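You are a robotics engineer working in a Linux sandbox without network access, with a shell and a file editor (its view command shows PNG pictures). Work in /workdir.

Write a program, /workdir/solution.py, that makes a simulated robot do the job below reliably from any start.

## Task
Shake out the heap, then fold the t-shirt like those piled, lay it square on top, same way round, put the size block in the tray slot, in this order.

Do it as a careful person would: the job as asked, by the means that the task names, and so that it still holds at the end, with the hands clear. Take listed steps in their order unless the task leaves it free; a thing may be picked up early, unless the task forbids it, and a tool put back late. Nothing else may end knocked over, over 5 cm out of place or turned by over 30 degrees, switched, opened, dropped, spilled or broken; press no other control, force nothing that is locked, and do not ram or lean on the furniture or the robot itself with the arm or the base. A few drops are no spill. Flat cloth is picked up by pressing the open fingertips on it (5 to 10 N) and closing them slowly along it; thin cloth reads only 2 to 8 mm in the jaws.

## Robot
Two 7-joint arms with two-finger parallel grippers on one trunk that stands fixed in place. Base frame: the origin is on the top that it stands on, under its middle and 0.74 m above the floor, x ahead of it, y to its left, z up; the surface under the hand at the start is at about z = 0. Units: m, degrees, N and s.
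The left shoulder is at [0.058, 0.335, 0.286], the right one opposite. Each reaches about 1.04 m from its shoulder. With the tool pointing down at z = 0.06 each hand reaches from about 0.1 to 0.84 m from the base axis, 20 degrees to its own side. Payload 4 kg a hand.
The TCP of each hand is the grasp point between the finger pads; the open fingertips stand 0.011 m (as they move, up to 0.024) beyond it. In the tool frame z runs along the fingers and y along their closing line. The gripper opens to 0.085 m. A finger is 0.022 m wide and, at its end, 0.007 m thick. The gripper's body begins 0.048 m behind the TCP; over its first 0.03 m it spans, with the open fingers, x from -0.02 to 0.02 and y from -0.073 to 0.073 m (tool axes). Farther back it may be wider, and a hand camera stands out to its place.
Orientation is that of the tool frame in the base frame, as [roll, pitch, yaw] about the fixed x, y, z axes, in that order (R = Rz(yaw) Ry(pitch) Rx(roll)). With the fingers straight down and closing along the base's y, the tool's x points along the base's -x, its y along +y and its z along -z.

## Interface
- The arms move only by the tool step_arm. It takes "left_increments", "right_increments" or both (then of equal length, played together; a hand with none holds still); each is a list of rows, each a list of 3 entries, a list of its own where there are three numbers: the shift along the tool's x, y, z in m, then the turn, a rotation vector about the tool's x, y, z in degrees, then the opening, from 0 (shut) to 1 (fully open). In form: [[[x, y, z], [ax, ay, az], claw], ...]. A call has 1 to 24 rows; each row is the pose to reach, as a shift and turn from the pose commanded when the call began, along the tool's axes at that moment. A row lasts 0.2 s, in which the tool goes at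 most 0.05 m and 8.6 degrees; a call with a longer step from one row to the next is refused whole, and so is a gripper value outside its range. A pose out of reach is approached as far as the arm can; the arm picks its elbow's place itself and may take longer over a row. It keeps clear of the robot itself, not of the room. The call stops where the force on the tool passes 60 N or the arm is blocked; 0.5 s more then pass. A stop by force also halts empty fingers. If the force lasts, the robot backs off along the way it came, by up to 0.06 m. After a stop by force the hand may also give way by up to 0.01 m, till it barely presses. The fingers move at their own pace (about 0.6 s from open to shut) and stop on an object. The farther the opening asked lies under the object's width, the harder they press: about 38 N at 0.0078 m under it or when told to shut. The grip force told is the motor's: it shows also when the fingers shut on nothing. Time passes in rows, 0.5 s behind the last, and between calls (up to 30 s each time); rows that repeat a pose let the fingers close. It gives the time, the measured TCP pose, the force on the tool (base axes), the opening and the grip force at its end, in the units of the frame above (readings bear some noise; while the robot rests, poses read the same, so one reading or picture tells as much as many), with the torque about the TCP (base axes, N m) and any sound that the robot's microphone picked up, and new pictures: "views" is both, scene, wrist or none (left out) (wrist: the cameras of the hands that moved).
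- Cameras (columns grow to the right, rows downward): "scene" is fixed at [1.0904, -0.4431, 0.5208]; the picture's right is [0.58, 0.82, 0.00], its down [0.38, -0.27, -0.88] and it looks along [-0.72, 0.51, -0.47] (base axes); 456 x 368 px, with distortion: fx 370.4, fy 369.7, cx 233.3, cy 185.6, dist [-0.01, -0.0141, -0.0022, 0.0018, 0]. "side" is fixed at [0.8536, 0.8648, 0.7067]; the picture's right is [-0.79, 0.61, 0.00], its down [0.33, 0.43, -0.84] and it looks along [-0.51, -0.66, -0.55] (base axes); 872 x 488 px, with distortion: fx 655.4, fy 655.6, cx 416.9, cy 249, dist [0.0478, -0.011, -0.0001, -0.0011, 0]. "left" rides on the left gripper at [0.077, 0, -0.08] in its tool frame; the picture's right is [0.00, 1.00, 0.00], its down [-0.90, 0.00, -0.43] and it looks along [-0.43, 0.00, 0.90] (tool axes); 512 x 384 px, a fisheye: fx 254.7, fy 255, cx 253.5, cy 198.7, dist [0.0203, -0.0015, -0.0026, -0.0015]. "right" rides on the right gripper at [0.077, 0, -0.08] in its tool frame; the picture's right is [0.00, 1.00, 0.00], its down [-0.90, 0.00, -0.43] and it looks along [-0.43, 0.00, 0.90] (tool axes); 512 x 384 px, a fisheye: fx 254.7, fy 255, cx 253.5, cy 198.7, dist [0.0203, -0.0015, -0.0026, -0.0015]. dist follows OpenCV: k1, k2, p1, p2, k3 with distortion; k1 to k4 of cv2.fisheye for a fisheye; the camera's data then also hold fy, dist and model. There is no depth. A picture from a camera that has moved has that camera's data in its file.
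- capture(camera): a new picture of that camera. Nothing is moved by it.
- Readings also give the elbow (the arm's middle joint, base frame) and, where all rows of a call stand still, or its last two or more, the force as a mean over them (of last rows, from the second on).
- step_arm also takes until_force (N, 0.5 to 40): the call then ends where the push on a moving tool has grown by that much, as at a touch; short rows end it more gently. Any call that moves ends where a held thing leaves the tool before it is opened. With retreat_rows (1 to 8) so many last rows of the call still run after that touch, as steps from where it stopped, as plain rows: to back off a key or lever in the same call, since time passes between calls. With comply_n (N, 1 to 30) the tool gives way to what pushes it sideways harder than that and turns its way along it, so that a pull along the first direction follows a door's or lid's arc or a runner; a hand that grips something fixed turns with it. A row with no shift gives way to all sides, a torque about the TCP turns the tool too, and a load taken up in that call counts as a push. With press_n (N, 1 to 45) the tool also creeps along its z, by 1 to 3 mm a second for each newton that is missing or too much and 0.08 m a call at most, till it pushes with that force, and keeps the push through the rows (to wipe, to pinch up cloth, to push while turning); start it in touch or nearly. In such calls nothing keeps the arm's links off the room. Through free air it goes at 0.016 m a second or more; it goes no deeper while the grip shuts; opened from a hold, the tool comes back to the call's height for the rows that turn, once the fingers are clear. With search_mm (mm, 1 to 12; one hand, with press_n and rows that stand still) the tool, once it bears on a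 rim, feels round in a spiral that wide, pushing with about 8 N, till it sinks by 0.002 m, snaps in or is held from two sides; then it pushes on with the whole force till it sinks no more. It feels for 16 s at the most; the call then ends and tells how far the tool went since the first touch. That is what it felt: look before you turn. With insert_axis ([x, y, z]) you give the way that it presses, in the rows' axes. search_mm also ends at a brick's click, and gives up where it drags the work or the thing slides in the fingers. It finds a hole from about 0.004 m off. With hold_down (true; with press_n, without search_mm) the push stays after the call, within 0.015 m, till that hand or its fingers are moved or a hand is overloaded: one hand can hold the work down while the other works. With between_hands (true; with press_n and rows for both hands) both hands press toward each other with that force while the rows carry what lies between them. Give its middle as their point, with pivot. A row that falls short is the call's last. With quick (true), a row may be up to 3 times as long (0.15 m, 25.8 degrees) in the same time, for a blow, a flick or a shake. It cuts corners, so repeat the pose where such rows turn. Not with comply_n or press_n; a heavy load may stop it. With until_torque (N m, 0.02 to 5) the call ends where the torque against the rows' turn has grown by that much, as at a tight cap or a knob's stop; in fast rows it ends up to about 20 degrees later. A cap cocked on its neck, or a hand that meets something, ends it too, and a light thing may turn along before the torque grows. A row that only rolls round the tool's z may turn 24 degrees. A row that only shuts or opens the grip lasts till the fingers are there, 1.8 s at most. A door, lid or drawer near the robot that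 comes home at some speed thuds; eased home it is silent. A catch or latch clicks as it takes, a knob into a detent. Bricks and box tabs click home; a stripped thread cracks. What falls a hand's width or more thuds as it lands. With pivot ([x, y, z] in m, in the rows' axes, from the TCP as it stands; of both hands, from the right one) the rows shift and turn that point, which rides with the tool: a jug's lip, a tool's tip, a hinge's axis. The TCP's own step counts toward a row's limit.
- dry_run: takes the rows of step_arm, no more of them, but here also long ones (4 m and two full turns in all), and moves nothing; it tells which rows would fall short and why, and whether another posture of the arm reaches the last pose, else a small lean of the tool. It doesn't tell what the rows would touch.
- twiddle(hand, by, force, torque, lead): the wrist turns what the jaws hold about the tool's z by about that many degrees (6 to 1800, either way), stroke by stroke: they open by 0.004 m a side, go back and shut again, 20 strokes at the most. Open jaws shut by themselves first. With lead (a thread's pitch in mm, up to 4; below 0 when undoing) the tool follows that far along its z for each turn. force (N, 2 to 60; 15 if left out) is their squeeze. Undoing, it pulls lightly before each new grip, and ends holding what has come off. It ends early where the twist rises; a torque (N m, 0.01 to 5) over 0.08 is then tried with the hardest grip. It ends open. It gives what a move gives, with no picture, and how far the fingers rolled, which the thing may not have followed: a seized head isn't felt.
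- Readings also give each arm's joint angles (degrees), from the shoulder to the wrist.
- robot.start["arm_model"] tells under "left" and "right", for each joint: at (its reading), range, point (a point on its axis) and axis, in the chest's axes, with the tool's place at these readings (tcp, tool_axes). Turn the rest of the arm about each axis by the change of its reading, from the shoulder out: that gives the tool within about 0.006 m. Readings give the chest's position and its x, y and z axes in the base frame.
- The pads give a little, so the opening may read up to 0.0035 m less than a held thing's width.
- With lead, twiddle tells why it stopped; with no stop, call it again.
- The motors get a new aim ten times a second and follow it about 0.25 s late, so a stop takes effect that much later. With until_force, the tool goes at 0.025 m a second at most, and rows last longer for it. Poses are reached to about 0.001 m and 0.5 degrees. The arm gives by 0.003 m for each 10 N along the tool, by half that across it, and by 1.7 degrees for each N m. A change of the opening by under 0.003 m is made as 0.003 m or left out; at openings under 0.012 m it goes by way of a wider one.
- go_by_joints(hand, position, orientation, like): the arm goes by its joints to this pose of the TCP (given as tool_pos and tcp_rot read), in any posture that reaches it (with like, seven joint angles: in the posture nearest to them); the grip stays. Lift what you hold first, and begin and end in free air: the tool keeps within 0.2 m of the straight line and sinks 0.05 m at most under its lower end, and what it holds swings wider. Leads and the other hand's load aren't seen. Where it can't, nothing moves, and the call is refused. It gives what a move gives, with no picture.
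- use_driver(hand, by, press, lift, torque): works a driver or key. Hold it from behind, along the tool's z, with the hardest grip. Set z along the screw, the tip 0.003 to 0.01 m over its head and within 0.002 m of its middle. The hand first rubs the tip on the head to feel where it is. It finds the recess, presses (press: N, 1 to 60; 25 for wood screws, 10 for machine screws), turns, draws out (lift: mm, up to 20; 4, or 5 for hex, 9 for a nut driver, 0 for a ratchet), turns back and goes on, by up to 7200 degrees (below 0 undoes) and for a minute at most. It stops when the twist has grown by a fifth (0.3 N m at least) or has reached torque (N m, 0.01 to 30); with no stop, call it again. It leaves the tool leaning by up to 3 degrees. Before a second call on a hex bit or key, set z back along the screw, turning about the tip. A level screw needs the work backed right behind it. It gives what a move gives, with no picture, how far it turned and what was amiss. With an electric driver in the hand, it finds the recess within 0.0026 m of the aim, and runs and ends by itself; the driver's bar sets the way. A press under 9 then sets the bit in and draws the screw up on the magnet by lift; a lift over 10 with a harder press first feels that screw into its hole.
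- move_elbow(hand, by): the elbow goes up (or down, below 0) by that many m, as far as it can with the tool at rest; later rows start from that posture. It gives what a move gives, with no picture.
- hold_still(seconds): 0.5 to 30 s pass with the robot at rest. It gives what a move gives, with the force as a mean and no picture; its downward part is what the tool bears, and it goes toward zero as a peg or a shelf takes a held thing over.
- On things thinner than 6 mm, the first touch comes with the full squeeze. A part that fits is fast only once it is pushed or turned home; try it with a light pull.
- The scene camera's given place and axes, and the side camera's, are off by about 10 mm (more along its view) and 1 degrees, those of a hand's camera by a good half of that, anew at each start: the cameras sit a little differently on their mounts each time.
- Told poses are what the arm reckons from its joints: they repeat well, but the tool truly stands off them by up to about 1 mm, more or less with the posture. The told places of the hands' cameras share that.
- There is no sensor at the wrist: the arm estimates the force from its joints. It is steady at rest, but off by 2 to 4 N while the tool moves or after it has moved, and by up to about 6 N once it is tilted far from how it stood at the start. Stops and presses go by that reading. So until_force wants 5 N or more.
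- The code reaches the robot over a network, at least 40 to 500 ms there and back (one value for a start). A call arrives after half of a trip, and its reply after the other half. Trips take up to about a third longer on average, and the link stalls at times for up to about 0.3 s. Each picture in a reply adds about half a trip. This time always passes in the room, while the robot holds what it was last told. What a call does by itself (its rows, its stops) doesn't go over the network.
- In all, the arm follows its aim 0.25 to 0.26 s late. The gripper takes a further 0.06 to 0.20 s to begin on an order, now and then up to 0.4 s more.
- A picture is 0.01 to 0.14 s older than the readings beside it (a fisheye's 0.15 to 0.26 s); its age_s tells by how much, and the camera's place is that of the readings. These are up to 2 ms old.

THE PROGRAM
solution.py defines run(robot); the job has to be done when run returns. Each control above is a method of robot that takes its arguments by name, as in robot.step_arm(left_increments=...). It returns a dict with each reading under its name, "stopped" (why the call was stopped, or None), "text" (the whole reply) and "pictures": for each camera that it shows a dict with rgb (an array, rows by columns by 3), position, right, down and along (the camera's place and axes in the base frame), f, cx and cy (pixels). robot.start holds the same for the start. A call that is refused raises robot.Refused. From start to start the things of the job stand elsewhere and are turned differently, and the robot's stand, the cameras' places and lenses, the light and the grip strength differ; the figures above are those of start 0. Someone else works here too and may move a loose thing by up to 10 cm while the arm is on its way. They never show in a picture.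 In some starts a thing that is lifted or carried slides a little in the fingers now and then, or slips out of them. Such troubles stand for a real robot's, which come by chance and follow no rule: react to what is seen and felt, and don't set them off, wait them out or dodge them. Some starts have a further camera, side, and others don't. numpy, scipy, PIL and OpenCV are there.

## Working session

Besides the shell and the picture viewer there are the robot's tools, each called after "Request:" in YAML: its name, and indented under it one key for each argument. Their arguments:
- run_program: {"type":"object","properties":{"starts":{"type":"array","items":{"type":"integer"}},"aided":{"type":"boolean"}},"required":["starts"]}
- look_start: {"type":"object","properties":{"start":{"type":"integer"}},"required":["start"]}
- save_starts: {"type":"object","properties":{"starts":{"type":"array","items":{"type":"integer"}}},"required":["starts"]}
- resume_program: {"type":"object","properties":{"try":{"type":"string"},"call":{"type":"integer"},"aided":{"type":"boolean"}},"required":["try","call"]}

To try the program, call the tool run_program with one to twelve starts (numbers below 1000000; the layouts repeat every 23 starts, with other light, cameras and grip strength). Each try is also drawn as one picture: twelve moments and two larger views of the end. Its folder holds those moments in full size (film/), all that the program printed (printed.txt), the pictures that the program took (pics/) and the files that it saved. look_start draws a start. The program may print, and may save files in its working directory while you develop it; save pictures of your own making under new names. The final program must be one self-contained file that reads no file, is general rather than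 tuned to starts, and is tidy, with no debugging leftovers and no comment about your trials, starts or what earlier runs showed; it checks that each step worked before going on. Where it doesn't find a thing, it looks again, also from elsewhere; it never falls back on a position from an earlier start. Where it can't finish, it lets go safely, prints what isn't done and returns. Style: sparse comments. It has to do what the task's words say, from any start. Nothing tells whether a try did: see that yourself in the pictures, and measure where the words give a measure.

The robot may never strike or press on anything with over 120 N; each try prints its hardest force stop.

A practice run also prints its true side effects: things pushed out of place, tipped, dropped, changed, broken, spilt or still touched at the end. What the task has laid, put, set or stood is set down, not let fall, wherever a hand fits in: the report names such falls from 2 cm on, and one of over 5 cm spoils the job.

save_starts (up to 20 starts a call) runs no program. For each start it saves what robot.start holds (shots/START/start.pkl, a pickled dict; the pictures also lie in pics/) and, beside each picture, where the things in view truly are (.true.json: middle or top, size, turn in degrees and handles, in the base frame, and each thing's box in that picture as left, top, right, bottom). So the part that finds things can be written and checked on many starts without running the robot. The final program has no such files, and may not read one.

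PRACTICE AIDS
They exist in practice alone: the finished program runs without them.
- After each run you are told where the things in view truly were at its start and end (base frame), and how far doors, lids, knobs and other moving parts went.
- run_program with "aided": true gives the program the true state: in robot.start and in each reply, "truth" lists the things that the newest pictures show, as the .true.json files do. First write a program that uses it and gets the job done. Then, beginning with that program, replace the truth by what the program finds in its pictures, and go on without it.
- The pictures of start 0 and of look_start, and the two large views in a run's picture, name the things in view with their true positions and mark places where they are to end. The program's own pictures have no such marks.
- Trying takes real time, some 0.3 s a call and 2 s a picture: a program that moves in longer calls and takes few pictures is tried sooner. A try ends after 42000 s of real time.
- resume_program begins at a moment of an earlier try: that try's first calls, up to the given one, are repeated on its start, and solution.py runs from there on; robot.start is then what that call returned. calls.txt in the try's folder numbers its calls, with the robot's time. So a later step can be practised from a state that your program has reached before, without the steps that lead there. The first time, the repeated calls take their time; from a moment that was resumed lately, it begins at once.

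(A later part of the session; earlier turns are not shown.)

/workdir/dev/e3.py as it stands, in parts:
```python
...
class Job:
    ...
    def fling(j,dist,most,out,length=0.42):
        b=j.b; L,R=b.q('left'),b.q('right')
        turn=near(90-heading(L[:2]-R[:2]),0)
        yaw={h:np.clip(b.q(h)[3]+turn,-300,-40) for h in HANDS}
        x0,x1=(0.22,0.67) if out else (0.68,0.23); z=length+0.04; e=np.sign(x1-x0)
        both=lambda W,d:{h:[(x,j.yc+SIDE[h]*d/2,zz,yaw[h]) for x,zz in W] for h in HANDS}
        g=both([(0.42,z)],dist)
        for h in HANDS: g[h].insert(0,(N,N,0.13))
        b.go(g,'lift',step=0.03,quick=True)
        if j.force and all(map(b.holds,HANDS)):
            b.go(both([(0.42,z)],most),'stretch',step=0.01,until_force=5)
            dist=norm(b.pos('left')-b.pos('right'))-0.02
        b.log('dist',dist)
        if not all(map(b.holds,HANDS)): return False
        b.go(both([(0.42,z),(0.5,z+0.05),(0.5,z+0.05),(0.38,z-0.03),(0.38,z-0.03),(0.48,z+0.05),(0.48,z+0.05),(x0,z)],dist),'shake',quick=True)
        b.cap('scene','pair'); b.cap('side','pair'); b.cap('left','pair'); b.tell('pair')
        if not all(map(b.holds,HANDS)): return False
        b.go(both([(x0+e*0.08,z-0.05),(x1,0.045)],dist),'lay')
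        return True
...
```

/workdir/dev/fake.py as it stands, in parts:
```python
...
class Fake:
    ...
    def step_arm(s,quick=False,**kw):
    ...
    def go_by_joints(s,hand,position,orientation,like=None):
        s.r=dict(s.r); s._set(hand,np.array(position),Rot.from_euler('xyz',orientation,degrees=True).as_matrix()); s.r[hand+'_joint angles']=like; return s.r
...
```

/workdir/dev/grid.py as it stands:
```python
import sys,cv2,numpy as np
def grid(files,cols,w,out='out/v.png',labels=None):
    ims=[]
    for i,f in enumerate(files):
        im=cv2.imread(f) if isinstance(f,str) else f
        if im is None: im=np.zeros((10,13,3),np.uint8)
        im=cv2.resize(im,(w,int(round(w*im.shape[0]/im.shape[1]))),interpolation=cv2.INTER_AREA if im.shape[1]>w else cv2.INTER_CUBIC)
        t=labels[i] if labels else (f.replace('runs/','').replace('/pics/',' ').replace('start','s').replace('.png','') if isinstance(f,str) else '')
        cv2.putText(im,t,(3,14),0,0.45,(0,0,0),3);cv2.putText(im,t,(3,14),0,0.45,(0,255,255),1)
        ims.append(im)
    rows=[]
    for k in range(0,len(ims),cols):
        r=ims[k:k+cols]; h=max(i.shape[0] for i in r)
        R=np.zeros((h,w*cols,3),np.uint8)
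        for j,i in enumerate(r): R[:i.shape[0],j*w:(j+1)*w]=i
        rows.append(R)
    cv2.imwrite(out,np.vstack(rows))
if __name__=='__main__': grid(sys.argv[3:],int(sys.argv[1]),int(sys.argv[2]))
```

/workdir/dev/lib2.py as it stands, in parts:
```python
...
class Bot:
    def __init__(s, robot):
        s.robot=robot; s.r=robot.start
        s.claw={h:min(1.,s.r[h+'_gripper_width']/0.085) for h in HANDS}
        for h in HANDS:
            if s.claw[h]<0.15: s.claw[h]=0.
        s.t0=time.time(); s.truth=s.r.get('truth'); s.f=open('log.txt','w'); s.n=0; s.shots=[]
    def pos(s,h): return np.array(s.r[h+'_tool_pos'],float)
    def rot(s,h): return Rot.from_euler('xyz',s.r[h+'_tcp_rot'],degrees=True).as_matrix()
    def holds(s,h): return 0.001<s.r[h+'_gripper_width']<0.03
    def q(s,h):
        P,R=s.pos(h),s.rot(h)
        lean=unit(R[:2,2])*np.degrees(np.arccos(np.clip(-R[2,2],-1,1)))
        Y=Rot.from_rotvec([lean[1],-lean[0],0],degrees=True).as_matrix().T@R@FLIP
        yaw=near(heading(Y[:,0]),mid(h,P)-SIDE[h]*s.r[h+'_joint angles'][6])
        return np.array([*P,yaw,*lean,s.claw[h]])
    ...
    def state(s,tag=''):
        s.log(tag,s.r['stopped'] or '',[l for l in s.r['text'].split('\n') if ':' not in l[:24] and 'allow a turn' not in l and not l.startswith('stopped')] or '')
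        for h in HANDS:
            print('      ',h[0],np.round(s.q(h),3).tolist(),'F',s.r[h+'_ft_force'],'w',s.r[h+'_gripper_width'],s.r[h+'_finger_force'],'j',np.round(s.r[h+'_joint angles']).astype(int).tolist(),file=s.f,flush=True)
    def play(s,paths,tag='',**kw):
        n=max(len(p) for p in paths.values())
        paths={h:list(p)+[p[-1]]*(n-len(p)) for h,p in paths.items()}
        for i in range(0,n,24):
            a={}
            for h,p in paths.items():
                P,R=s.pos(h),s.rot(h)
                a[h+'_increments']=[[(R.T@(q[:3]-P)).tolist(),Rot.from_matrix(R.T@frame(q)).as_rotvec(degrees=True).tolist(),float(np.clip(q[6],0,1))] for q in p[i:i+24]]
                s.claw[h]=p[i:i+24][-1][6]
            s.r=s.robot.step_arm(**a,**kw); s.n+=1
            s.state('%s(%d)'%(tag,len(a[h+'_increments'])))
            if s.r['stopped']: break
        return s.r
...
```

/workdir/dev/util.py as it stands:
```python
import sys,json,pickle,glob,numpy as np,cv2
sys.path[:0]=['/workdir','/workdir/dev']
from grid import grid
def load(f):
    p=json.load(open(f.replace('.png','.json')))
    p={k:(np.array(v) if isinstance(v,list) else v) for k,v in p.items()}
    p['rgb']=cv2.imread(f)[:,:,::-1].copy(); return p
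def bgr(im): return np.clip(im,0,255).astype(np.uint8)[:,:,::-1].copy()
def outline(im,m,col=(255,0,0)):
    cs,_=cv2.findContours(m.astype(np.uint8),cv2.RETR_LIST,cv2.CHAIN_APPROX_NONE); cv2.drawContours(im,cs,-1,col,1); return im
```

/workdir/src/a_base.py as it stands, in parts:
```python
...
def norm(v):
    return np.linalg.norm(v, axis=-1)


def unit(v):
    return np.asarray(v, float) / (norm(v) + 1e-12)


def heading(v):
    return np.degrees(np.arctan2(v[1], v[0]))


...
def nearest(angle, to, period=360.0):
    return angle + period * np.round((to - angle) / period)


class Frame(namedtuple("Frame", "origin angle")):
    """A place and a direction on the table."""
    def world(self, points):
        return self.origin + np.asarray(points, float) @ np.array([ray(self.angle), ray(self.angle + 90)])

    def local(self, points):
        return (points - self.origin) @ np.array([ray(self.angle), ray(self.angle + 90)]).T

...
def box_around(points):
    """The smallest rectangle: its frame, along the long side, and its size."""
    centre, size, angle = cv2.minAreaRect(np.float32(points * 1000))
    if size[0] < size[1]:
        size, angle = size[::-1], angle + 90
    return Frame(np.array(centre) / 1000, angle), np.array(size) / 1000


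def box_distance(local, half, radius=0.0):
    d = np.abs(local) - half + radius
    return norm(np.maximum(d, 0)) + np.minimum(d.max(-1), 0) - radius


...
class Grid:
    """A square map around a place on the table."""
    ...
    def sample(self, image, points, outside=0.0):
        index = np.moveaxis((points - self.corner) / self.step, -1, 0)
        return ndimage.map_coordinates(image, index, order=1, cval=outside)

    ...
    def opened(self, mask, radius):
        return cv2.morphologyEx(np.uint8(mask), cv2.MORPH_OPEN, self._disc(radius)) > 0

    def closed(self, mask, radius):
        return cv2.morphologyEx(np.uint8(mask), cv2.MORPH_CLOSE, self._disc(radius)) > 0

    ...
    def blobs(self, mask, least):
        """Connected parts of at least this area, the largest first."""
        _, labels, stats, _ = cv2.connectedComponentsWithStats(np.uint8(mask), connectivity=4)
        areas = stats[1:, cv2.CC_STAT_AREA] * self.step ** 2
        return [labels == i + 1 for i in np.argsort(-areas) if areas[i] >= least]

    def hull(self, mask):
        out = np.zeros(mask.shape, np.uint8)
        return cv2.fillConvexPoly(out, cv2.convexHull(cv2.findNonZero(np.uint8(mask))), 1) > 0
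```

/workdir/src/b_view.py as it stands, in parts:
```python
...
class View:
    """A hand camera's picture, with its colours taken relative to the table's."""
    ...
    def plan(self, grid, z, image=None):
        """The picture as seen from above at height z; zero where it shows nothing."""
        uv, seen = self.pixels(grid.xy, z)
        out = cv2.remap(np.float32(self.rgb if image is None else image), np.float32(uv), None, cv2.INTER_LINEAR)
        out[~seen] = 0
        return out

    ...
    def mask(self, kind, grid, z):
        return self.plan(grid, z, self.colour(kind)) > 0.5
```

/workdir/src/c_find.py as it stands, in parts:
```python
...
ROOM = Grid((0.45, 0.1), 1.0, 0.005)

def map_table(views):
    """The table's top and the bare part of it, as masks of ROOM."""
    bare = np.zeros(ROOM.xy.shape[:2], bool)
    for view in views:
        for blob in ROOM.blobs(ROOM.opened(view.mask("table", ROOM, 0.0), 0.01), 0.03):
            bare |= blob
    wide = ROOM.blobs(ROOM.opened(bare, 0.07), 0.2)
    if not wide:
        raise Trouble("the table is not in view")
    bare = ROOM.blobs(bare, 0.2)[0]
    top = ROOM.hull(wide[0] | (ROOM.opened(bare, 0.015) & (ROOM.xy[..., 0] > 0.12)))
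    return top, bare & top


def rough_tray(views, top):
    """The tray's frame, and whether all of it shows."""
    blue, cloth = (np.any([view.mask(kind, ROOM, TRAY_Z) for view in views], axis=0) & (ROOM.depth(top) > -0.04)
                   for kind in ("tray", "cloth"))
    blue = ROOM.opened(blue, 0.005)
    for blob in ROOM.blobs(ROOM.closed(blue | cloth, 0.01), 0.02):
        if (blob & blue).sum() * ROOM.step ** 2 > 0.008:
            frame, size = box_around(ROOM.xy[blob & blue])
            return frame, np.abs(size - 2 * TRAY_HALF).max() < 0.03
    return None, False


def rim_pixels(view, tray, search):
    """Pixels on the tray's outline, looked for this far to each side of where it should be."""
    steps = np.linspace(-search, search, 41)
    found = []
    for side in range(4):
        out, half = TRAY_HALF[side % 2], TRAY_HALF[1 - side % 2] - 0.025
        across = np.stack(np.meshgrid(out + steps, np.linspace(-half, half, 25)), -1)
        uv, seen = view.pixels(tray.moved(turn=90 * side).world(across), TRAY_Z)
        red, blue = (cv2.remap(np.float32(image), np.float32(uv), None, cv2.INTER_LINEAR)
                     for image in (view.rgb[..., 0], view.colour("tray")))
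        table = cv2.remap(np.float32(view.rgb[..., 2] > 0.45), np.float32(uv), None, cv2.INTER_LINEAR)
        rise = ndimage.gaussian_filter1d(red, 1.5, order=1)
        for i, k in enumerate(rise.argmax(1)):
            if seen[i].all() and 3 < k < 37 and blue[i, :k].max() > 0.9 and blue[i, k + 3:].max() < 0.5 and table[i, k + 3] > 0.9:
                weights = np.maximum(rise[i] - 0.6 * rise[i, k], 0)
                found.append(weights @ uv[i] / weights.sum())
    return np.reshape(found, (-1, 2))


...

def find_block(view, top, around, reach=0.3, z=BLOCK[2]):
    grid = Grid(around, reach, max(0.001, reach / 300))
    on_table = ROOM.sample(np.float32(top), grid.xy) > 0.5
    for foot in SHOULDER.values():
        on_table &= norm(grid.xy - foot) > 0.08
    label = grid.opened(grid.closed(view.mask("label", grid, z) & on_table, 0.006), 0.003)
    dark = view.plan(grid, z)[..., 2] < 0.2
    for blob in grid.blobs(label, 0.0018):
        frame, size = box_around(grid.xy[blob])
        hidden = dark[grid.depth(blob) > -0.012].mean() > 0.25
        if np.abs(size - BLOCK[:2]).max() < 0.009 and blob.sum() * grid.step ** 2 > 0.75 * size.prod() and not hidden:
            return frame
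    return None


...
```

View /workdir/out/v.png

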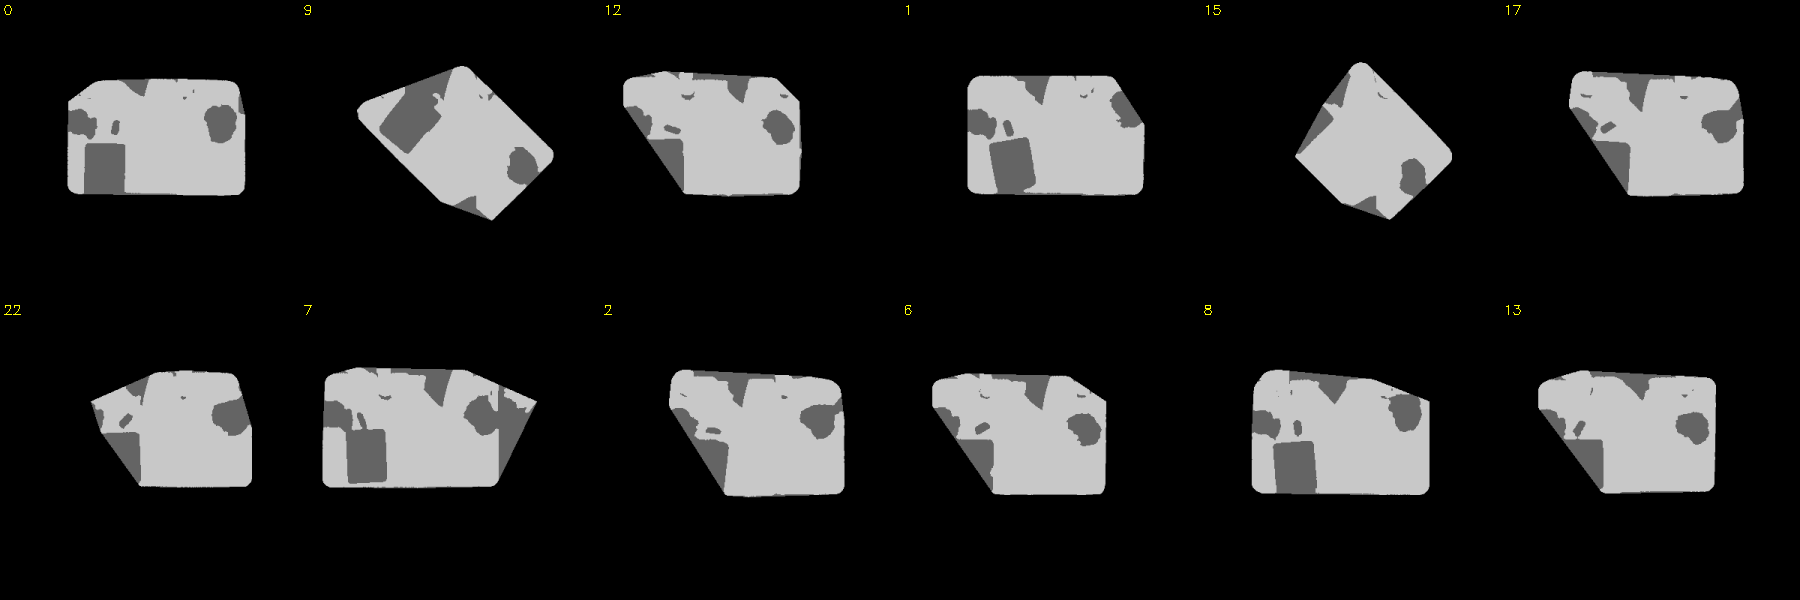

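```bash
cd /workdir; python - <<'E'
s=open('src/c_find.py').read()
a=s.index('def map_table'); b=s.index('def rim_pixels')
s=s[:a]+'''def map_table(views):
    """How far each place of ROOM is inside the table's edge, and where the table is bare."""
    bare = np.zeros(ROOM.xy.shape[:2], bool)
    for view in views:
        for blob in ROOM.blobs(ROOM.opened(view.mask("table", ROOM, 0.0), 0.01), 0.03):
            bare |= blob
    wide = ROOM.blobs(ROOM.opened(bare, 0.065), 0.2)
    if not wide:
        return None
    frame, size = box_around(ROOM.xy[wide[0]])
    inside = -box_distance(frame.local(ROOM.xy), size / 2)
    return inside, bare & (inside > 0)


def rough_tray(views):
    """The tray's frame, and whether all of it shows."""
    blue, cloth = (np.any([view.mask(kind, ROOM, TRAY_Z) for view in views], axis=0) for kind in ("tray", "cloth"))
    blue = ROOM.opened(blue, 0.005)
    trays = [blob & blue for blob in ROOM.blobs(ROOM.closed(blue | cloth, 0.01), 0.02)]
    trays = [tray for tray in trays if tray.sum() * ROOM.step ** 2 > 0.008 and (ROOM.hull(tray) & cloth).sum() > 400]
    if not trays:
        return None, False
    frame, size = box_around(ROOM.xy[max(trays, key=np.sum)])
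    return frame, np.abs(size - 2 * TRAY_HALF).max() < 0.03


'''+s[b:]
a=s.index('def find_block')
s=s[:a]+'''def find_block(view, around, reach, z=BLOCK[2]):
    grid = Grid(around, reach, max(0.0007, reach / 300))
    label = grid.opened(grid.closed(view.mask("label", grid, z), 0.005), 0.003)
    for blob in grid.blobs(label, 0.0018):
        frame, size = box_around(grid.xy[blob])
        if (np.abs(size - BLOCK[:2]).max() < 0.009 and blob.sum() * grid.step ** 2 > 0.75 * size.prod()
                and min(norm(frame.origin - foot) for foot in SHOULDER.values()) > 0.09):
            return frame
    return None


def find_cloth(view, table, tray, around, z=0.006):
    """The map and the mask of the shirt where it lies on the table."""
    grid = Grid(around, 0.55, 0.002)
    inside = ROOM.sample(table, grid.xy, -1)
    cloth = view.mask("cloth", grid, z) & (box_distance(tray.local(grid.xy), TRAY_HALF) > 0)
    for blob in grid.blobs(grid.opened(cloth, 0.003), 0.008):
        if np.mean(inside[blob] > 0) > 0.7:
            return grid, ndimage.binary_fill_holes(blob)
    return None

'''
open('src/c_find.py','w').write(s)
E
cat > src/d_arms.py <<'E'

# ---------------------------------------------------------------- the arms
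# A hand's pose is (x, y, z of the shut fingertips, yaw, lean x, lean y, opening); the lean is
# the angle from straight down, in the direction that the fingers point. Pairs are (left, right).

# The hand as balls (x, y, z in the tool's axes from the fingertips, radius): fingers, knuckles,
# camera, palm, the bulge opposite the camera, wrist.
HAND_BALLS = np.array([
    (0, 0, -0.045, 0.028), (0, 0.04, -0.095, 0.027), (0, -0.04, -0.095, 0.027), (0.077, 0, -0.108, 0.028),
    (0, 0, -0.135, 0.045), (-0.055, 0, -0.2, 0.035), (0, 0, -0.2, 0.048), (0, 0, -0.265, 0.048), (0, 0, -HAND, 0.055)])
RADII = np.r_[HAND_BALLS[:, 3], [0.05] * 3, [0.06] * 5]
# The robot's fixed parts as (frame, half size, height).
FIXED = [(Frame(np.array([-0.02, 0.0]), 0), np.array([0.078, 0.033]), 0.105),
         (Frame(np.array([-0.03, 0.0]), 0), np.array([0.04, 0.02]), 1.0),
         *((Frame(foot, 0), np.array([0.045, 0.045]), 0.33) for foot in SHOULDER.values())]
MARGIN = 0.012


def tool_axes(pose):
    flat = np.reshape(pose, (-1, pose.shape[-1]))
    tilt = Rotation.from_rotvec(np.c_[flat[:, 5], -flat[:, 4], 0 * flat[:, 0]], degrees=True)
    spin = Rotation.from_rotvec(flat[:, 3:4] * (0, 0, 1), degrees=True)
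    return ((tilt * spin).as_matrix() * (-1, 1, -1)).reshape(pose.shape[:-1] + (3, 3))


def easy_yaw(hand, xy):
    """The yaw at which the last joint stands in the middle of its range."""
    return heading(np.moveaxis(xy - SHOULDER[hand], -1, 0)) - 180


def arm_model(hand, pose):
    """The arm's balls with its elbow up, and by how much the pose lies beyond its joints' reach."""
    axes = tool_axes(pose)
    balls = pose[..., None, :3] + HAND_BALLS[:, :3] @ np.swapaxes(axes, -1, -2)
    shoulder, wrist = np.r_[SHOULDER[hand], SHOULDER_Z], balls[..., -1, :]
    span = norm(wrist - shoulder)[..., None]
    line = (wrist - shoulder) / span
    up = (0, 0, 1) - line * line[..., 2:]
    along = np.minimum((UPPER_ARM ** 2 - FOREARM ** 2 + span ** 2) / (2 * span), UPPER_ARM)
    elbow = shoulder + along * line + np.sqrt(UPPER_ARM ** 2 - along ** 2) * up / norm(up)[..., None]
    links = [wrist + t * (elbow - wrist) for t in (0.25, 0.5, 0.75, 1)] + [elbow + t * (shoulder - elbow) for t in (0.25, 0.5, 0.75, 1)]
    bend = np.sum((wrist - elbow) * axes[..., 2], -1) / FOREARM
    beyond = np.stack([span[..., 0] - 0.715, 0.265 - span[..., 0], 0.17 - norm(wrist[..., :2] - SHOULDER[hand]),
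                       (-0.3 - bend) / 4], -1)
    return np.concatenate([balls, np.stack(links, -2)], -2), np.maximum(beyond, 0)


def strains(pair, boxes):
    """All that is wrong with a pair of poses, in metres."""
    (left, far_left), (right, far_right) = (arm_model(hand, pair[..., i, :]) for i, hand in enumerate(HANDS))
    squares = np.sum(left ** 2, -1)[..., None] + np.sum(right ** 2, -1)[..., None, :] - 2 * left @ np.swapaxes(right, -1, -2)
    overlap = RADII[:, None] + RADII + MARGIN - np.sqrt(np.maximum(squares, 0))
    hands = np.concatenate([arm[..., :len(HAND_BALLS), :] for arm in (left, right)], -2)
    gaps = [hands[..., 2]] + [norm(np.maximum(np.stack([box_distance(frame.local(hands[..., :2]), half), hands[..., 2] - top], -1), 0))
                              for frame, half, top in boxes]
    touch = np.tile(HAND_BALLS[:, 3], 2) + 0.006 - np.min(gaps, axis=0)
    return np.concatenate([far_left, far_right, norm(np.maximum(overlap, 0)), np.maximum(touch, 0)], -1)


def relax(pairs, boxes, moving=(1, 1), level=0.0):
    """Lean the hands from these poses just as far as reach and clearance ask; also gives what that costs.

    Where level is 1 the fingers' closing line is kept level.
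    """
    wish, pairs = pairs[..., 4:6].copy(), pairs.copy()
    closing = np.stack([-np.sin(np.radians(pairs[..., 3])), np.cos(np.radians(pairs[..., 3]))], -1)
    level = np.asarray(level, float)[..., None]

    def misses(p):
        lean = p[..., 4:6] - wish
        return np.concatenate([lean.reshape(lean.shape[:-2] + (4,)) / 15, np.sum(lean * closing, -1) * level,
                               strains(p, boxes) / 0.002], -1)

    nudges = np.zeros((5,) + (1,) * (pairs.ndim - 2) + pairs.shape[-2:])
    for k in range(4):
        nudges[k + 1, ..., k // 2, 4 + k % 2] = 0.2 * moving[k // 2]
    for limit in (15, 15, 15, 10, 8, 5, 3, 2, 1):
        r = misses(pairs + nudges)
        if np.abs(r[0]).max() < 1e-6:
            break
        slope = np.moveaxis((r[1:] - r[0]) / 0.2, 0, -2)
        change = -np.linalg.solve(slope @ np.swapaxes(slope, -1, -2) + 0.002 * np.eye(4), slope @ r[0][..., None])[..., 0]
        change *= np.minimum(1, limit / (norm(change)[..., None] + 1e-9))
        pairs[..., 4:6] += change.reshape(wish.shape)
    return pairs, np.sum(misses(pairs) ** 2, -1)


def at(xy=(None, None), z=None, yaw=None, claw=None, lean=(None, None)):
    """A waypoint. What is left out stays as it is; the lean is then the least that will do."""
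    return np.array([*xy, z, yaw, *lean, claw], float)


class Arms:
    def __init__(self, robot):
        self.robot, self.state = robot, robot.start
        self.claw = {hand: min(1.0, self.width(hand) / 0.085) * (self.width(hand) > 0.02) for hand in HANDS}
        self.boxes = list(FIXED)

    def width(self, hand):
        return self.state[hand + "_gripper_width"]

    def holds(self, hand):
        return self.claw[hand] == 0 and self.width(hand) > 0.001

    def axes(self, hand):
        return Rotation.from_euler("xyz", self.state[hand + "_tcp_rot"], degrees=True).as_matrix()

    def pose(self, hand):
        axes = self.axes(hand)
        tip = self.state[hand + "_tool_pos"] + TIP * axes[:, 2]
        lean = unit(axes[:2, 2]) * np.degrees(np.arccos(np.clip(-axes[2, 2], -1, 1)))
        yaw = heading((axes @ tool_axes(np.r_[tip, 0, lean]).T @ tool_axes(np.r_[tip, 0, lean])
                       ).T[0] @ Rotation.from_rotvec([lean[1], -lean[0], 0], degrees=True).as_matrix() * -1)
        wrist = tip[:2] - HAND * axes[:2, 2]
        yaw = nearest(yaw, easy_yaw(hand, wrist) - SIDE[hand] * self.state[hand + "_joint angles"][6])
        return np.r_[tip, yaw, lean, self.claw[hand]]

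    def pair(self):
        return np.array([self.pose(hand) for hand in HANDS])

    def play(self, rows, hands, **options):
        for first in range(0, len(rows), 24):
            call = {}
            for hand in hands:
                path, axes = rows[first:first + 24, HANDS.index(hand)], self.axes(hand)
                goals = tool_axes(path)
                shifts = (path[:, :3] - TIP * goals[..., 2] - self.state[hand + "_tool_pos"]) @ axes
                turns = Rotation.from_matrix(axes.T @ goals).as_rotvec(degrees=True)
                call[hand + "_increments"] = [[s.tolist(), t.tolist(), float(np.clip(c, 0, 1))] for s, t, c in zip(shifts, turns, path[:, 6])]
                self.claw[hand] = path[-1, 6]
            self.state = self.robot.step_arm(**call, **options)
            if self.state["stopped"]:
                return False
        return True

    def route(self, ways, pace):
        """Rows through the waypoints; pace 1 is the most that a plain row may do."""
        moving = [hand in ways for hand in HANDS]
        corners = [self.pair()]
        for k in range(max(map(len, ways.values()))):
            goal = np.array([ways[hand][k] if k < len(ways.get(hand, ())) else at() for hand in HANDS])
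            shifted = ~np.isnan(goal[:, :3]).all(1)
            goal[shifted, 4:6] = np.nan_to_num(goal[shifted, 4:6])
            corners.append(np.where(np.isnan(goal), corners[-1], goal))
            if shifted.any():
                corners[-1] = relax(corners[-1], self.boxes, shifted)[0]
        corners = np.array(corners)
        t = np.linspace(0, 1, 9)[:, None, None]
        legs = corners[:-1, None] + t * np.diff(corners, axis=0)[:, None]
        legs[:, 1:-1] = relax(legs[:, 1:-1], self.boxes, moving)[0]
        rows = []
        for leg in legs:
            step = np.diff(leg, axis=0)
            turn = 1.06 * norm(step[..., 3:6])
            effort = np.maximum((norm(step[..., :3]) + TIP * np.radians(norm(step[..., 4:6]))) / 0.048, turn / 8.3).max(1) / pace
            done = np.r_[0, np.cumsum(effort + 1e-6)]
            marks = np.linspace(0, done[-1], int(np.ceil(done[-1])) + 1)[1:]
            rows.append(np.stack([np.interp(marks, done, column) for column in leg.reshape(9, -1).T], -1))
        return np.concatenate(rows).reshape(-1, 2, 7)

    def move(self, pace=1.0, until_force=None, **ways):
        """Move the named hands through their waypoints together; says whether nothing stopped them."""
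        ways = {hand: np.atleast_2d(way) for hand, way in ways.items()}
        options = {"until_force": until_force} if until_force else {"quick": True} if pace > 1 else {}
        return self.play(self.route(ways, pace), list(ways), **options)

    def unwind(self, hand, xy, z):
        """Go there by the joints, into the posture with the elbow up and the camera outwards."""
        pair = self.pair()
        i = HANDS.index(hand)
        pair[i] = at(xy, z, -180, 1, (0, 0))
        pose = relax(pair, self.boxes, np.eye(2)[i])[0][i]
        axes, balls = tool_axes(pose), arm_model(hand, pose)[0]
        wrist, elbow = balls[len(HAND_BALLS) - 1], balls[len(HAND_BALLS) + 3]
        outwards = easy_yaw(hand, wrist[:2]) + 180
        slopes = [np.degrees(np.arctan2(link[:2] @ ray(outwards), link[2]))
                  for link in (elbow - np.r_[SHOULDER[hand], SHOULDER_Z], wrist - elbow, axes[:, 2])]
        like = [-SIDE[hand] * outwards, slopes[0], 0, slopes[1] - slopes[0], 0, (slopes[2] - slopes[1]) % 360, SIDE[hand] * outwards]
        try:
            self.state = self.robot.go_by_joints(hand=hand, position=(pose[:3] - TIP * axes[:, 2]).tolist(), like=np.array(like).tolist(),
                                                 orientation=Rotation.from_matrix(axes).as_euler("xyz", degrees=True).tolist())
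        except self.robot.Refused:
            self.move(2, **{hand: pose})

    def choose(self, stages, closing=None, level=(1,), yaws=None):
        """The best poses at the first of some stages, and what they cost.

        A stage gives each hand that takes part its (x, y, z, turn since the first stage).
        closing gives the direction in which a hand's fingers had best close.
        """
        hands = list(stages[0])
        options = []
        for hand in HANDS:
            if hand not in hands:
                options.append([(self.pose(hand)[3], 0.0)])
                continue
            ease = np.array([easy_yaw(hand, stage[hand][:2]) - stage[hand][3] for stage in stages])
            wanted = closing[hand] - 90 if closing else 0.0
            tried = np.arange(-450, 90, yaws or 22.5) + wanted % (yaws or 22.5)
            twist = np.abs(tried[:, None] - ease).max(1)
            cost = (twist / 100) ** 2 + np.maximum(twist - 150, 0) + 3 * bool(closing) * np.sin(np.radians(tried - wanted)) ** 2
            options.append([(tried[k], cost[k]) for k in np.argsort(cost)[:9]])
        combos = np.array([(left, right) for left in options[0] for right in options[1]])
        pairs = np.tile(self.pair(), (len(combos), len(stages), 1, 1))
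        for hand in hands:
            i = HANDS.index(hand)
            pairs[:, :, i, :4] = [stage[hand] for stage in stages]
            pairs[:, :, i, 3] += combos[:, i, :1]
            pairs[:, :, i, 4:6] = 0
        flat = np.r_[level, np.zeros(len(stages) - len(level))]
        pairs, cost = relax(pairs, self.boxes, [hand in hands for hand in HANDS], flat)
        cost = cost[:, 0] + cost[:, 1:].sum(1) * 0.3 + combos[..., 1].sum(1)
        return {hand: pairs[cost.argmin(), 0, HANDS.index(hand)] for hand in hands}, cost.min()

E
python - <<'E'
s=open('/workdir/src/d_arms.py').read()
a=s.index("        yaw = heading((axes @"); b=s.index("        wrist = tip[:2]")
s=s[:a]+"        yaw = heading(Rotation.from_rotvec([lean[1], -lean[0], 0], degrees=True).inv().apply(-axes[:, 0]))\n"+s[b:]
open('/workdir/src/d_arms.py','w').write(s)
E
cat > dev/p3.py <<'E'
from util import *
import time,fake
exec(''.join(open(f'src/{n}.py').read() for n in('a_base','b_view','c_find','d_arms')))
np.set_printoptions(precision=3,suppress=True,linewidth=160)
f=fake.Fake(0); A=Arms(f); print(A.pair())
t=time.time(); A.unwind('left',(0.5,0.42),0.4); A.unwind('right',(0.5,-0.3),0.4); print(A.pair(),f.r['left_joint angles'],time.time()-t)
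for phi,C in ((45,(0.44,0.27)),(30,(0.42,0.24)),(15,(0.42,0.225)),(30,(0.43,0.0))):
    F=Frame(np.array(C),phi); print('---',phi,C)
    W=lambda u,v,z=0,turn=0:np.r_[F.world((u,v)),z,turn]
    for name,st,cl in (('leftfold',[{'left':W(.1,.22),'right':W(-.19,.14)},{'left':W(.1,-.04),'right':W(-.19,.04)}],phi+90),
                    ('rightfold',[{'left':W(.1,-.22),'right':W(-.19,-.14)},{'left':W(.1,.04),'right':W(-.19,-.04)}],phi+90),
                    ('half',[{'left':W(-.19,.07),'right':W(-.19,-.07)},{'left':W(.18,.07),'right':W(.18,-.07)}],phi),
                    ('carry',[{'left':W(.18,.07),'right':W(.18,-.07)},{'left':np.r_[.64,-.08,.27,-phi],'right':np.r_[.64,-.22,.27,-phi]},{'left':np.r_[.43,-.08,.05,-phi],'right':np.r_[.43,-.22,.05,-phi]}],phi)):
        t=time.time(); p,c=A.choose(st,{h:cl for h in HANDS}); print(name,'%.1f'%c,p['left'][:6],p['right'][:6],'%.2fs'%(time.time()-t))
t=time.time(); A.move(2,left=[at((0.62,0.3),0.1,-100,0.5),at(z=0.02)],right=[at((0.62,0.15),0.1,-200,0.5),at(z=0.02)]); print(A.pair(),time.time()-t)
E
python dev/p3.py
```

```text
[[ 0.42   0.624  0.291  0.1    0.    -0.     1.   ]
 [ 0.374  0.033  0.262  0.     0.    -0.     1.   ]]
[[   0.5     0.42    0.4  -180.      0.     -0.      1.  ]
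 [   0.5    -0.3     0.4  -180.      0.     -0.      1.  ]] [-11.56013079421777, 19.26768904151721, 0.0, 61.528703661256955, 0.0, 99.20360729722583, 11.56013079421777] 0.003953695297241211
--- 45 (0.44, 0.27)
leftfold 0.3 [   0.355    0.496    0.    -135.       0.       0.   ] [   0.207    0.235    0.    -135.       0.       0.   ] 0.02s
rightfold 0.4 [   0.666    0.185    0.    -135.       0.       0.   ] [   0.405    0.037    0.    -135.       0.       0.   ] 0.02s
half 2.9 [   0.256    0.185    0.    -202.5     -2.784    1.105] [   0.355    0.086    0.    -225.      -3.867    3.834] 0.17s
carry 8.0 [   0.518    0.447    0.    -225.       1.871   -1.867] [   0.617    0.348    0.    -112.5     11.823   28.45 ] 0.25s
--- 30 (0.42, 0.24)
leftfold 0.6 [   0.397    0.481    0.    -150.      -0.039   -0.027] [   0.185    0.266    0.    -150.      -4.612   -2.647] 0.17s
rightfold 0.4 [   0.617    0.099    0.    -150.       0.       0.   ] [   0.325    0.024    0.    -150.       0.       0.   ] 0.02s
half 3.6 [   0.22     0.206    0.    -240.      -5.439    9.248] [   0.29     0.084    0.    -240.      -6.628   11.42 ] 0.17s
carry 5.5 [  0.541   0.391   0.    -82.5    -0.      0.001] [   0.611    0.269    0.    -105.       5.199   19.189] 0.24s
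--- 15 (0.42, 0.225)
leftfold 0.7 [   0.46     0.463    0.    -165.       0.278    0.075] [   0.2      0.311    0.    -165.      -7.14    -1.904] 0.16s
rightfold 0.5 [   0.574    0.038    0.    -165.       0.       0.   ] [   0.273    0.041    0.    -165.       0.       0.   ] 0.02s
half 4.9 [   0.218    0.243    0.    -210.     -12.343    7.022] [  0.255   0.108   0.    -75.     -5.165  19.374] 0.13s
carry 4.5 [   0.576    0.339    0.    -232.5     -0.002    0.002] [   0.612    0.204    0.    -255.      -5.374   21.068] 0.23s
--- 30 (0.43, 0.0)
leftfold 0.6 [   0.407    0.241    0.    -150.       0.       0.   ] [   0.195    0.026    0.    -150.       0.       0.   ] 0.02s
rightfold 0.8 [   0.627   -0.141    0.    -172.5      5.842    0.738] [   0.335   -0.216    0.    -150.       0.       0.   ] 0.16s
half 1.6 [   0.23    -0.034    0.    -217.5      0.486   -0.385] [   0.3     -0.156    0.    -240.      -1.053    1.834] 0.17s
carry 2.0 [   0.551    0.151    0.    -217.5      2.579   -1.988] [   0.621    0.029    0.    -217.5     -2.247    1.724] 0.25s
[[   0.62     0.3      0.02  -100.       0.      -0.       0.5  ]
 [   0.62     0.15     0.02  -200.       2.513    2.399    0.5  ]] 0.03362417221069336
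```

```bash
cd /workdir; cat > dev/p4.py <<'E'
from util import *
exec(''.join(open(f'src/{n}.py').read() for n in('a_base','b_view','c_find')))
np.set_printoptions(precision=2,suppress=True,linewidth=200)
for k in (0,9,12,1):
    sh=[s for s in pickle.load(open(f'runs/005_start{k}/shots.pkl','rb')) if s['cam']=='right']
    print(k,[np.round((cv2.GaussianBlur(s['pic']['rgb'].astype(np.float32),(0,0),0.7)+3)[100,100]/View(s['pic']).rgb[100,100]).astype(int).tolist() for s in sh])
for k in range(0,40):
    st=pickle.load(open(f'shots/{k}/start.pkl','rb')); p=st['pictures']['right']; v=View(p)
    B=[x for x in json.load(open(f'shots/{k}/pics/000_right.true.json'))['things'] if x['name']=='size block']
    if not B: continue
    B=B[0]; g=Grid(B['centre'][:2],0.1,0.001); im=v.plan(g,0.022); F=Frame(np.array(B['centre'][:2]),B['yaw']); d=box_distance(F.local(g.xy),BLOCK[:2]/2)
    L=im[d<-0.004]; L=L[L[:,2]>np.median(L[:,2])]; T=im[(d>0.02)&(d<0.04)]; T=T[(T[:,0]>0.5)&(T[:,2]>0.5)]
    if len(L) and len(T): print(k,'ref',np.round((cv2.GaussianBlur(p['rgb'].astype(np.float32),(0,0),0.7)+3)[100,100]/v.rgb[100,100]),'label',L.mean(0),'b/r',np.percentile(L[:,2]/L[:,0],[10,50]),'b/g',np.percentile(L[:,2]/L[:,1],[10,50]),'table',np.median(T,0),np.percentile(T[:,2]/T[:,0],[50,90]),np.percentile(T[:,2]/T[:,1],[50,90]))
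E
python dev/p4.py 2>&1 | cut -c1-190
```

```text
0 [[217, 199, 157], [215, 197, 155], [202, 185, 145], [195, 179, 140]]
9 [[226, 192, 146], [222, 187, 143], [236, 200, 153], [245, 208, 158]]
12 [[226, 198, 156], [230, 201, 159], [241, 212, 168], [202, 177, 139]]
1 [[154, 143, 118], [152, 140, 115], [169, 157, 129], [158, 146, 120]]
0 ref [186. 170. 132.] label [1.19 1.23 1.39] b/r [1.15 1.17] b/g [1.11 1.13] table [1.02 1.02 1.03] [1.01 1.02] [1.01 1.01]
1 ref [158. 147. 121.] label [1.18 1.21 1.33] b/r [1.09 1.13] b/g [1.09 1.11] table [0.95 0.95 0.95] [1.   1.01] [1.   1.01]
2 ref [227. 208. 166.] label [1.11 1.18 1.32] b/r [1.16 1.18] b/g [1.11 1.13] table [0.96 0.96 0.96] [1.01 1.02] [1.   1.01]
3 ref [214. 192. 153.] label [1.19 1.27 1.44] b/r [1.15 1.19] b/g [1.11 1.13] table [1. 1. 1.] [1.01 1.01] [1.   1.01]
4 ref [188. 171. 140.] label [1.2  1.28 1.45] b/r [1.17 1.21] b/g [1.12 1.14] table [0.98 0.98 0.99] [1.   1.01] [1.   1.01]
5 ref [229. 208. 166.] label [1.12 1.22 1.45] b/r [1.24 1.28] b/g [1.15 1.17] table [1.01 1.02 1.03] [1.02 1.03] [1.01 1.02]
6 ref [199. 178. 144.] label [1.15 1.17 1.29] b/r [1.11 1.13] b/g [1.09 1.1 ] table [0.98 0.98 0.98] [1.01 1.02] [1.01 1.01]
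7 ref [228. 198. 157.] label [1.09 1.18 1.35] b/r [1.2  1.23] b/g [1.13 1.15] table [1.01 1.01 1.01] [1.   1.02] [1.   1.01]
8 ref [225. 200. 159.] label [1.12 1.21 1.38] b/r [1.18 1.24] b/g [1.12 1.14] table [1.05 1.06 1.07] [1.02 1.03] [1.01 1.01]
10 ref [233. 207. 163.] label [1.1  1.21 1.36] b/r [1.21 1.24] b/g [1.11 1.12] table [0.99 1.   1.01] [1.01 1.02] [1.01 1.01]
11 ref [211. 180. 141.] label [1.11 1.14 1.26] b/r [1.11 1.14] b/g [1.09 1.1 ] table [0.9  0.9  0.89] [0.99 1.02] [0.99 1.01]
12 ref [233. 204. 161.] label [1.1  1.22 1.44] b/r [1.27 1.3 ] b/g [1.16 1.18] table [1.01 1.03 1.04] [1.03 1.03] [1.01 1.03]
13 ref [197. 182. 150.] label [1.08 1.1  1.2 ] b/r [1.04 1.12] b/g [1.05 1.09] table [1.   1.01 1.01] [1.01 1.02] [1.01 1.02]
14 ref [236. 213. 167.] label [1.08 1.14 1.29] b/r [1.16 1.2 ] b/g [1.11 1.13] table [0.96 0.95 0.96] [1.   1.02] [1.   1.01]
16 ref [206. 184. 150.] label [1.24 1.39 1.62] b/r [1.29 1.31] b/g [1.15 1.16] table [1.06 1.06 1.08] [1.02 1.03] [1.02 1.02]
17 ref [186. 193. 167.] label [1.16 1.18 1.29] b/r [1.04 1.12] b/g [1.06 1.1 ] table [1.02 1.02 1.02] [1.01 1.02] [1.01 1.01]
18 ref [186. 168. 135.] label [1.14 1.16 1.28] b/r [1.1  1.12] b/g [1.09 1.1 ] table [0.92 0.92 0.91] [0.99 1.  ] [0.99 1.  ]
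20 ref [171. 161. 133.] label [1.1  1.11 1.23] b/r [1.09 1.12] b/g [1.09 1.1 ] table [0.9 0.9 0.9] [1.   1.01] [1.   1.01]
21 ref [209. 197. 169.] label [1.22 1.3  1.51] b/r [1.21 1.24] b/g [1.14 1.16] table [0.97 0.97 0.98] [1.01 1.02] [1.01 1.02]
22 ref [221. 196. 156.] label [1.17 1.32 1.64] b/r [1.37 1.41] b/g [1.22 1.25] table [0.95 0.95 0.96] [1.   1.02] [1.   1.01]
23 ref [223. 195. 152.] label [1.13 1.16 1.28] b/r [1.08 1.14] b/g [1.08 1.1 ] table [0.98 0.98 0.98] [1.   1.01] [1.   1.01]
24 ref [165. 148. 115.] label [1.17 1.19 1.32] b/r [1.11 1.13] b/g [1.1  1.11] table [0.94 0.94 0.93] [0.99 1.01] [0.99 1.  ]
25 ref [176. 157. 122.] label [1.17 1.19 1.32] b/r [1.1  1.13] b/g [1.09 1.11] table [0.94 0.94 0.93] [1.   1.01] [1.   1.01]
26 ref [187. 171. 136.] label [1.18 1.24 1.42] b/r [1.17 1.2 ] b/g [1.13 1.14] table [1.01 1.01 1.02] [1.02 1.02] [1.01 1.02]
27 ref [222. 199. 164.] label [1.1  1.17 1.34] b/r [1.19 1.21] b/g [1.13 1.14] table [0.96 0.95 0.95] [1.   1.02] [1.01 1.01]
28 ref [220. 200. 163.] label [1.13 1.2  1.37] b/r [1.18 1.22] b/g [1.12 1.14] table [0.99 0.99 0.99] [1.01 1.02] [1.   1.01]
29 ref [236. 217. 178.] label [1.07 1.16 1.34] b/r [1.23 1.26] b/g [1.15 1.16] table [0.97 0.97 0.97] [1.   1.02] [1.01 1.02]
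30 ref [251. 230. 188.] label [1.   1.04 1.13] b/r [1.07 1.13] b/g [1.07 1.09] table [0.84 0.83 0.82] [0.99 1.01] [0.99 1.01]
31 ref [251. 233. 187.] label [1.02 1.1  1.34] b/r [1.27 1.3 ] b/g [1.18 1.21] table [1.01 1.02 1.03] [1.02 1.04] [1.01 1.02]
33 ref [191. 165. 129.] label [1.2  1.24 1.38] b/r [1.13 1.15] b/g [1.11 1.11] table [0.97 0.97 0.97] [1.   1.01] [1.   1.01]
34 ref [215. 190. 150.] label [1.19 1.27 1.41] b/r [1.17 1.18] b/g [1.1  1.11] table [1. 1. 1.] [1.01 1.02] [1.   1.01]
35 ref [210. 190. 152.] label [1.15 1.18 1.31] b/r [1.12 1.14] b/g [1.1  1.11] table [0.96 0.97 0.97] [1.02 1.03] [1.01 1.02]
36 ref [220. 195. 150.] label [1.16 1.19 1.32] b/r [1.13 1.14] b/g [1.1  1.11] table [0.96 0.97 0.97] [1.01 1.01] [1.   1.01]
37 ref [196. 176. 135.] label [1.2  1.22 1.35] b/r [1.1  1.14] b/g [1.1  1.11] table [0.98 0.99 0.99] [1.01 1.02] [1.   1.01]
```

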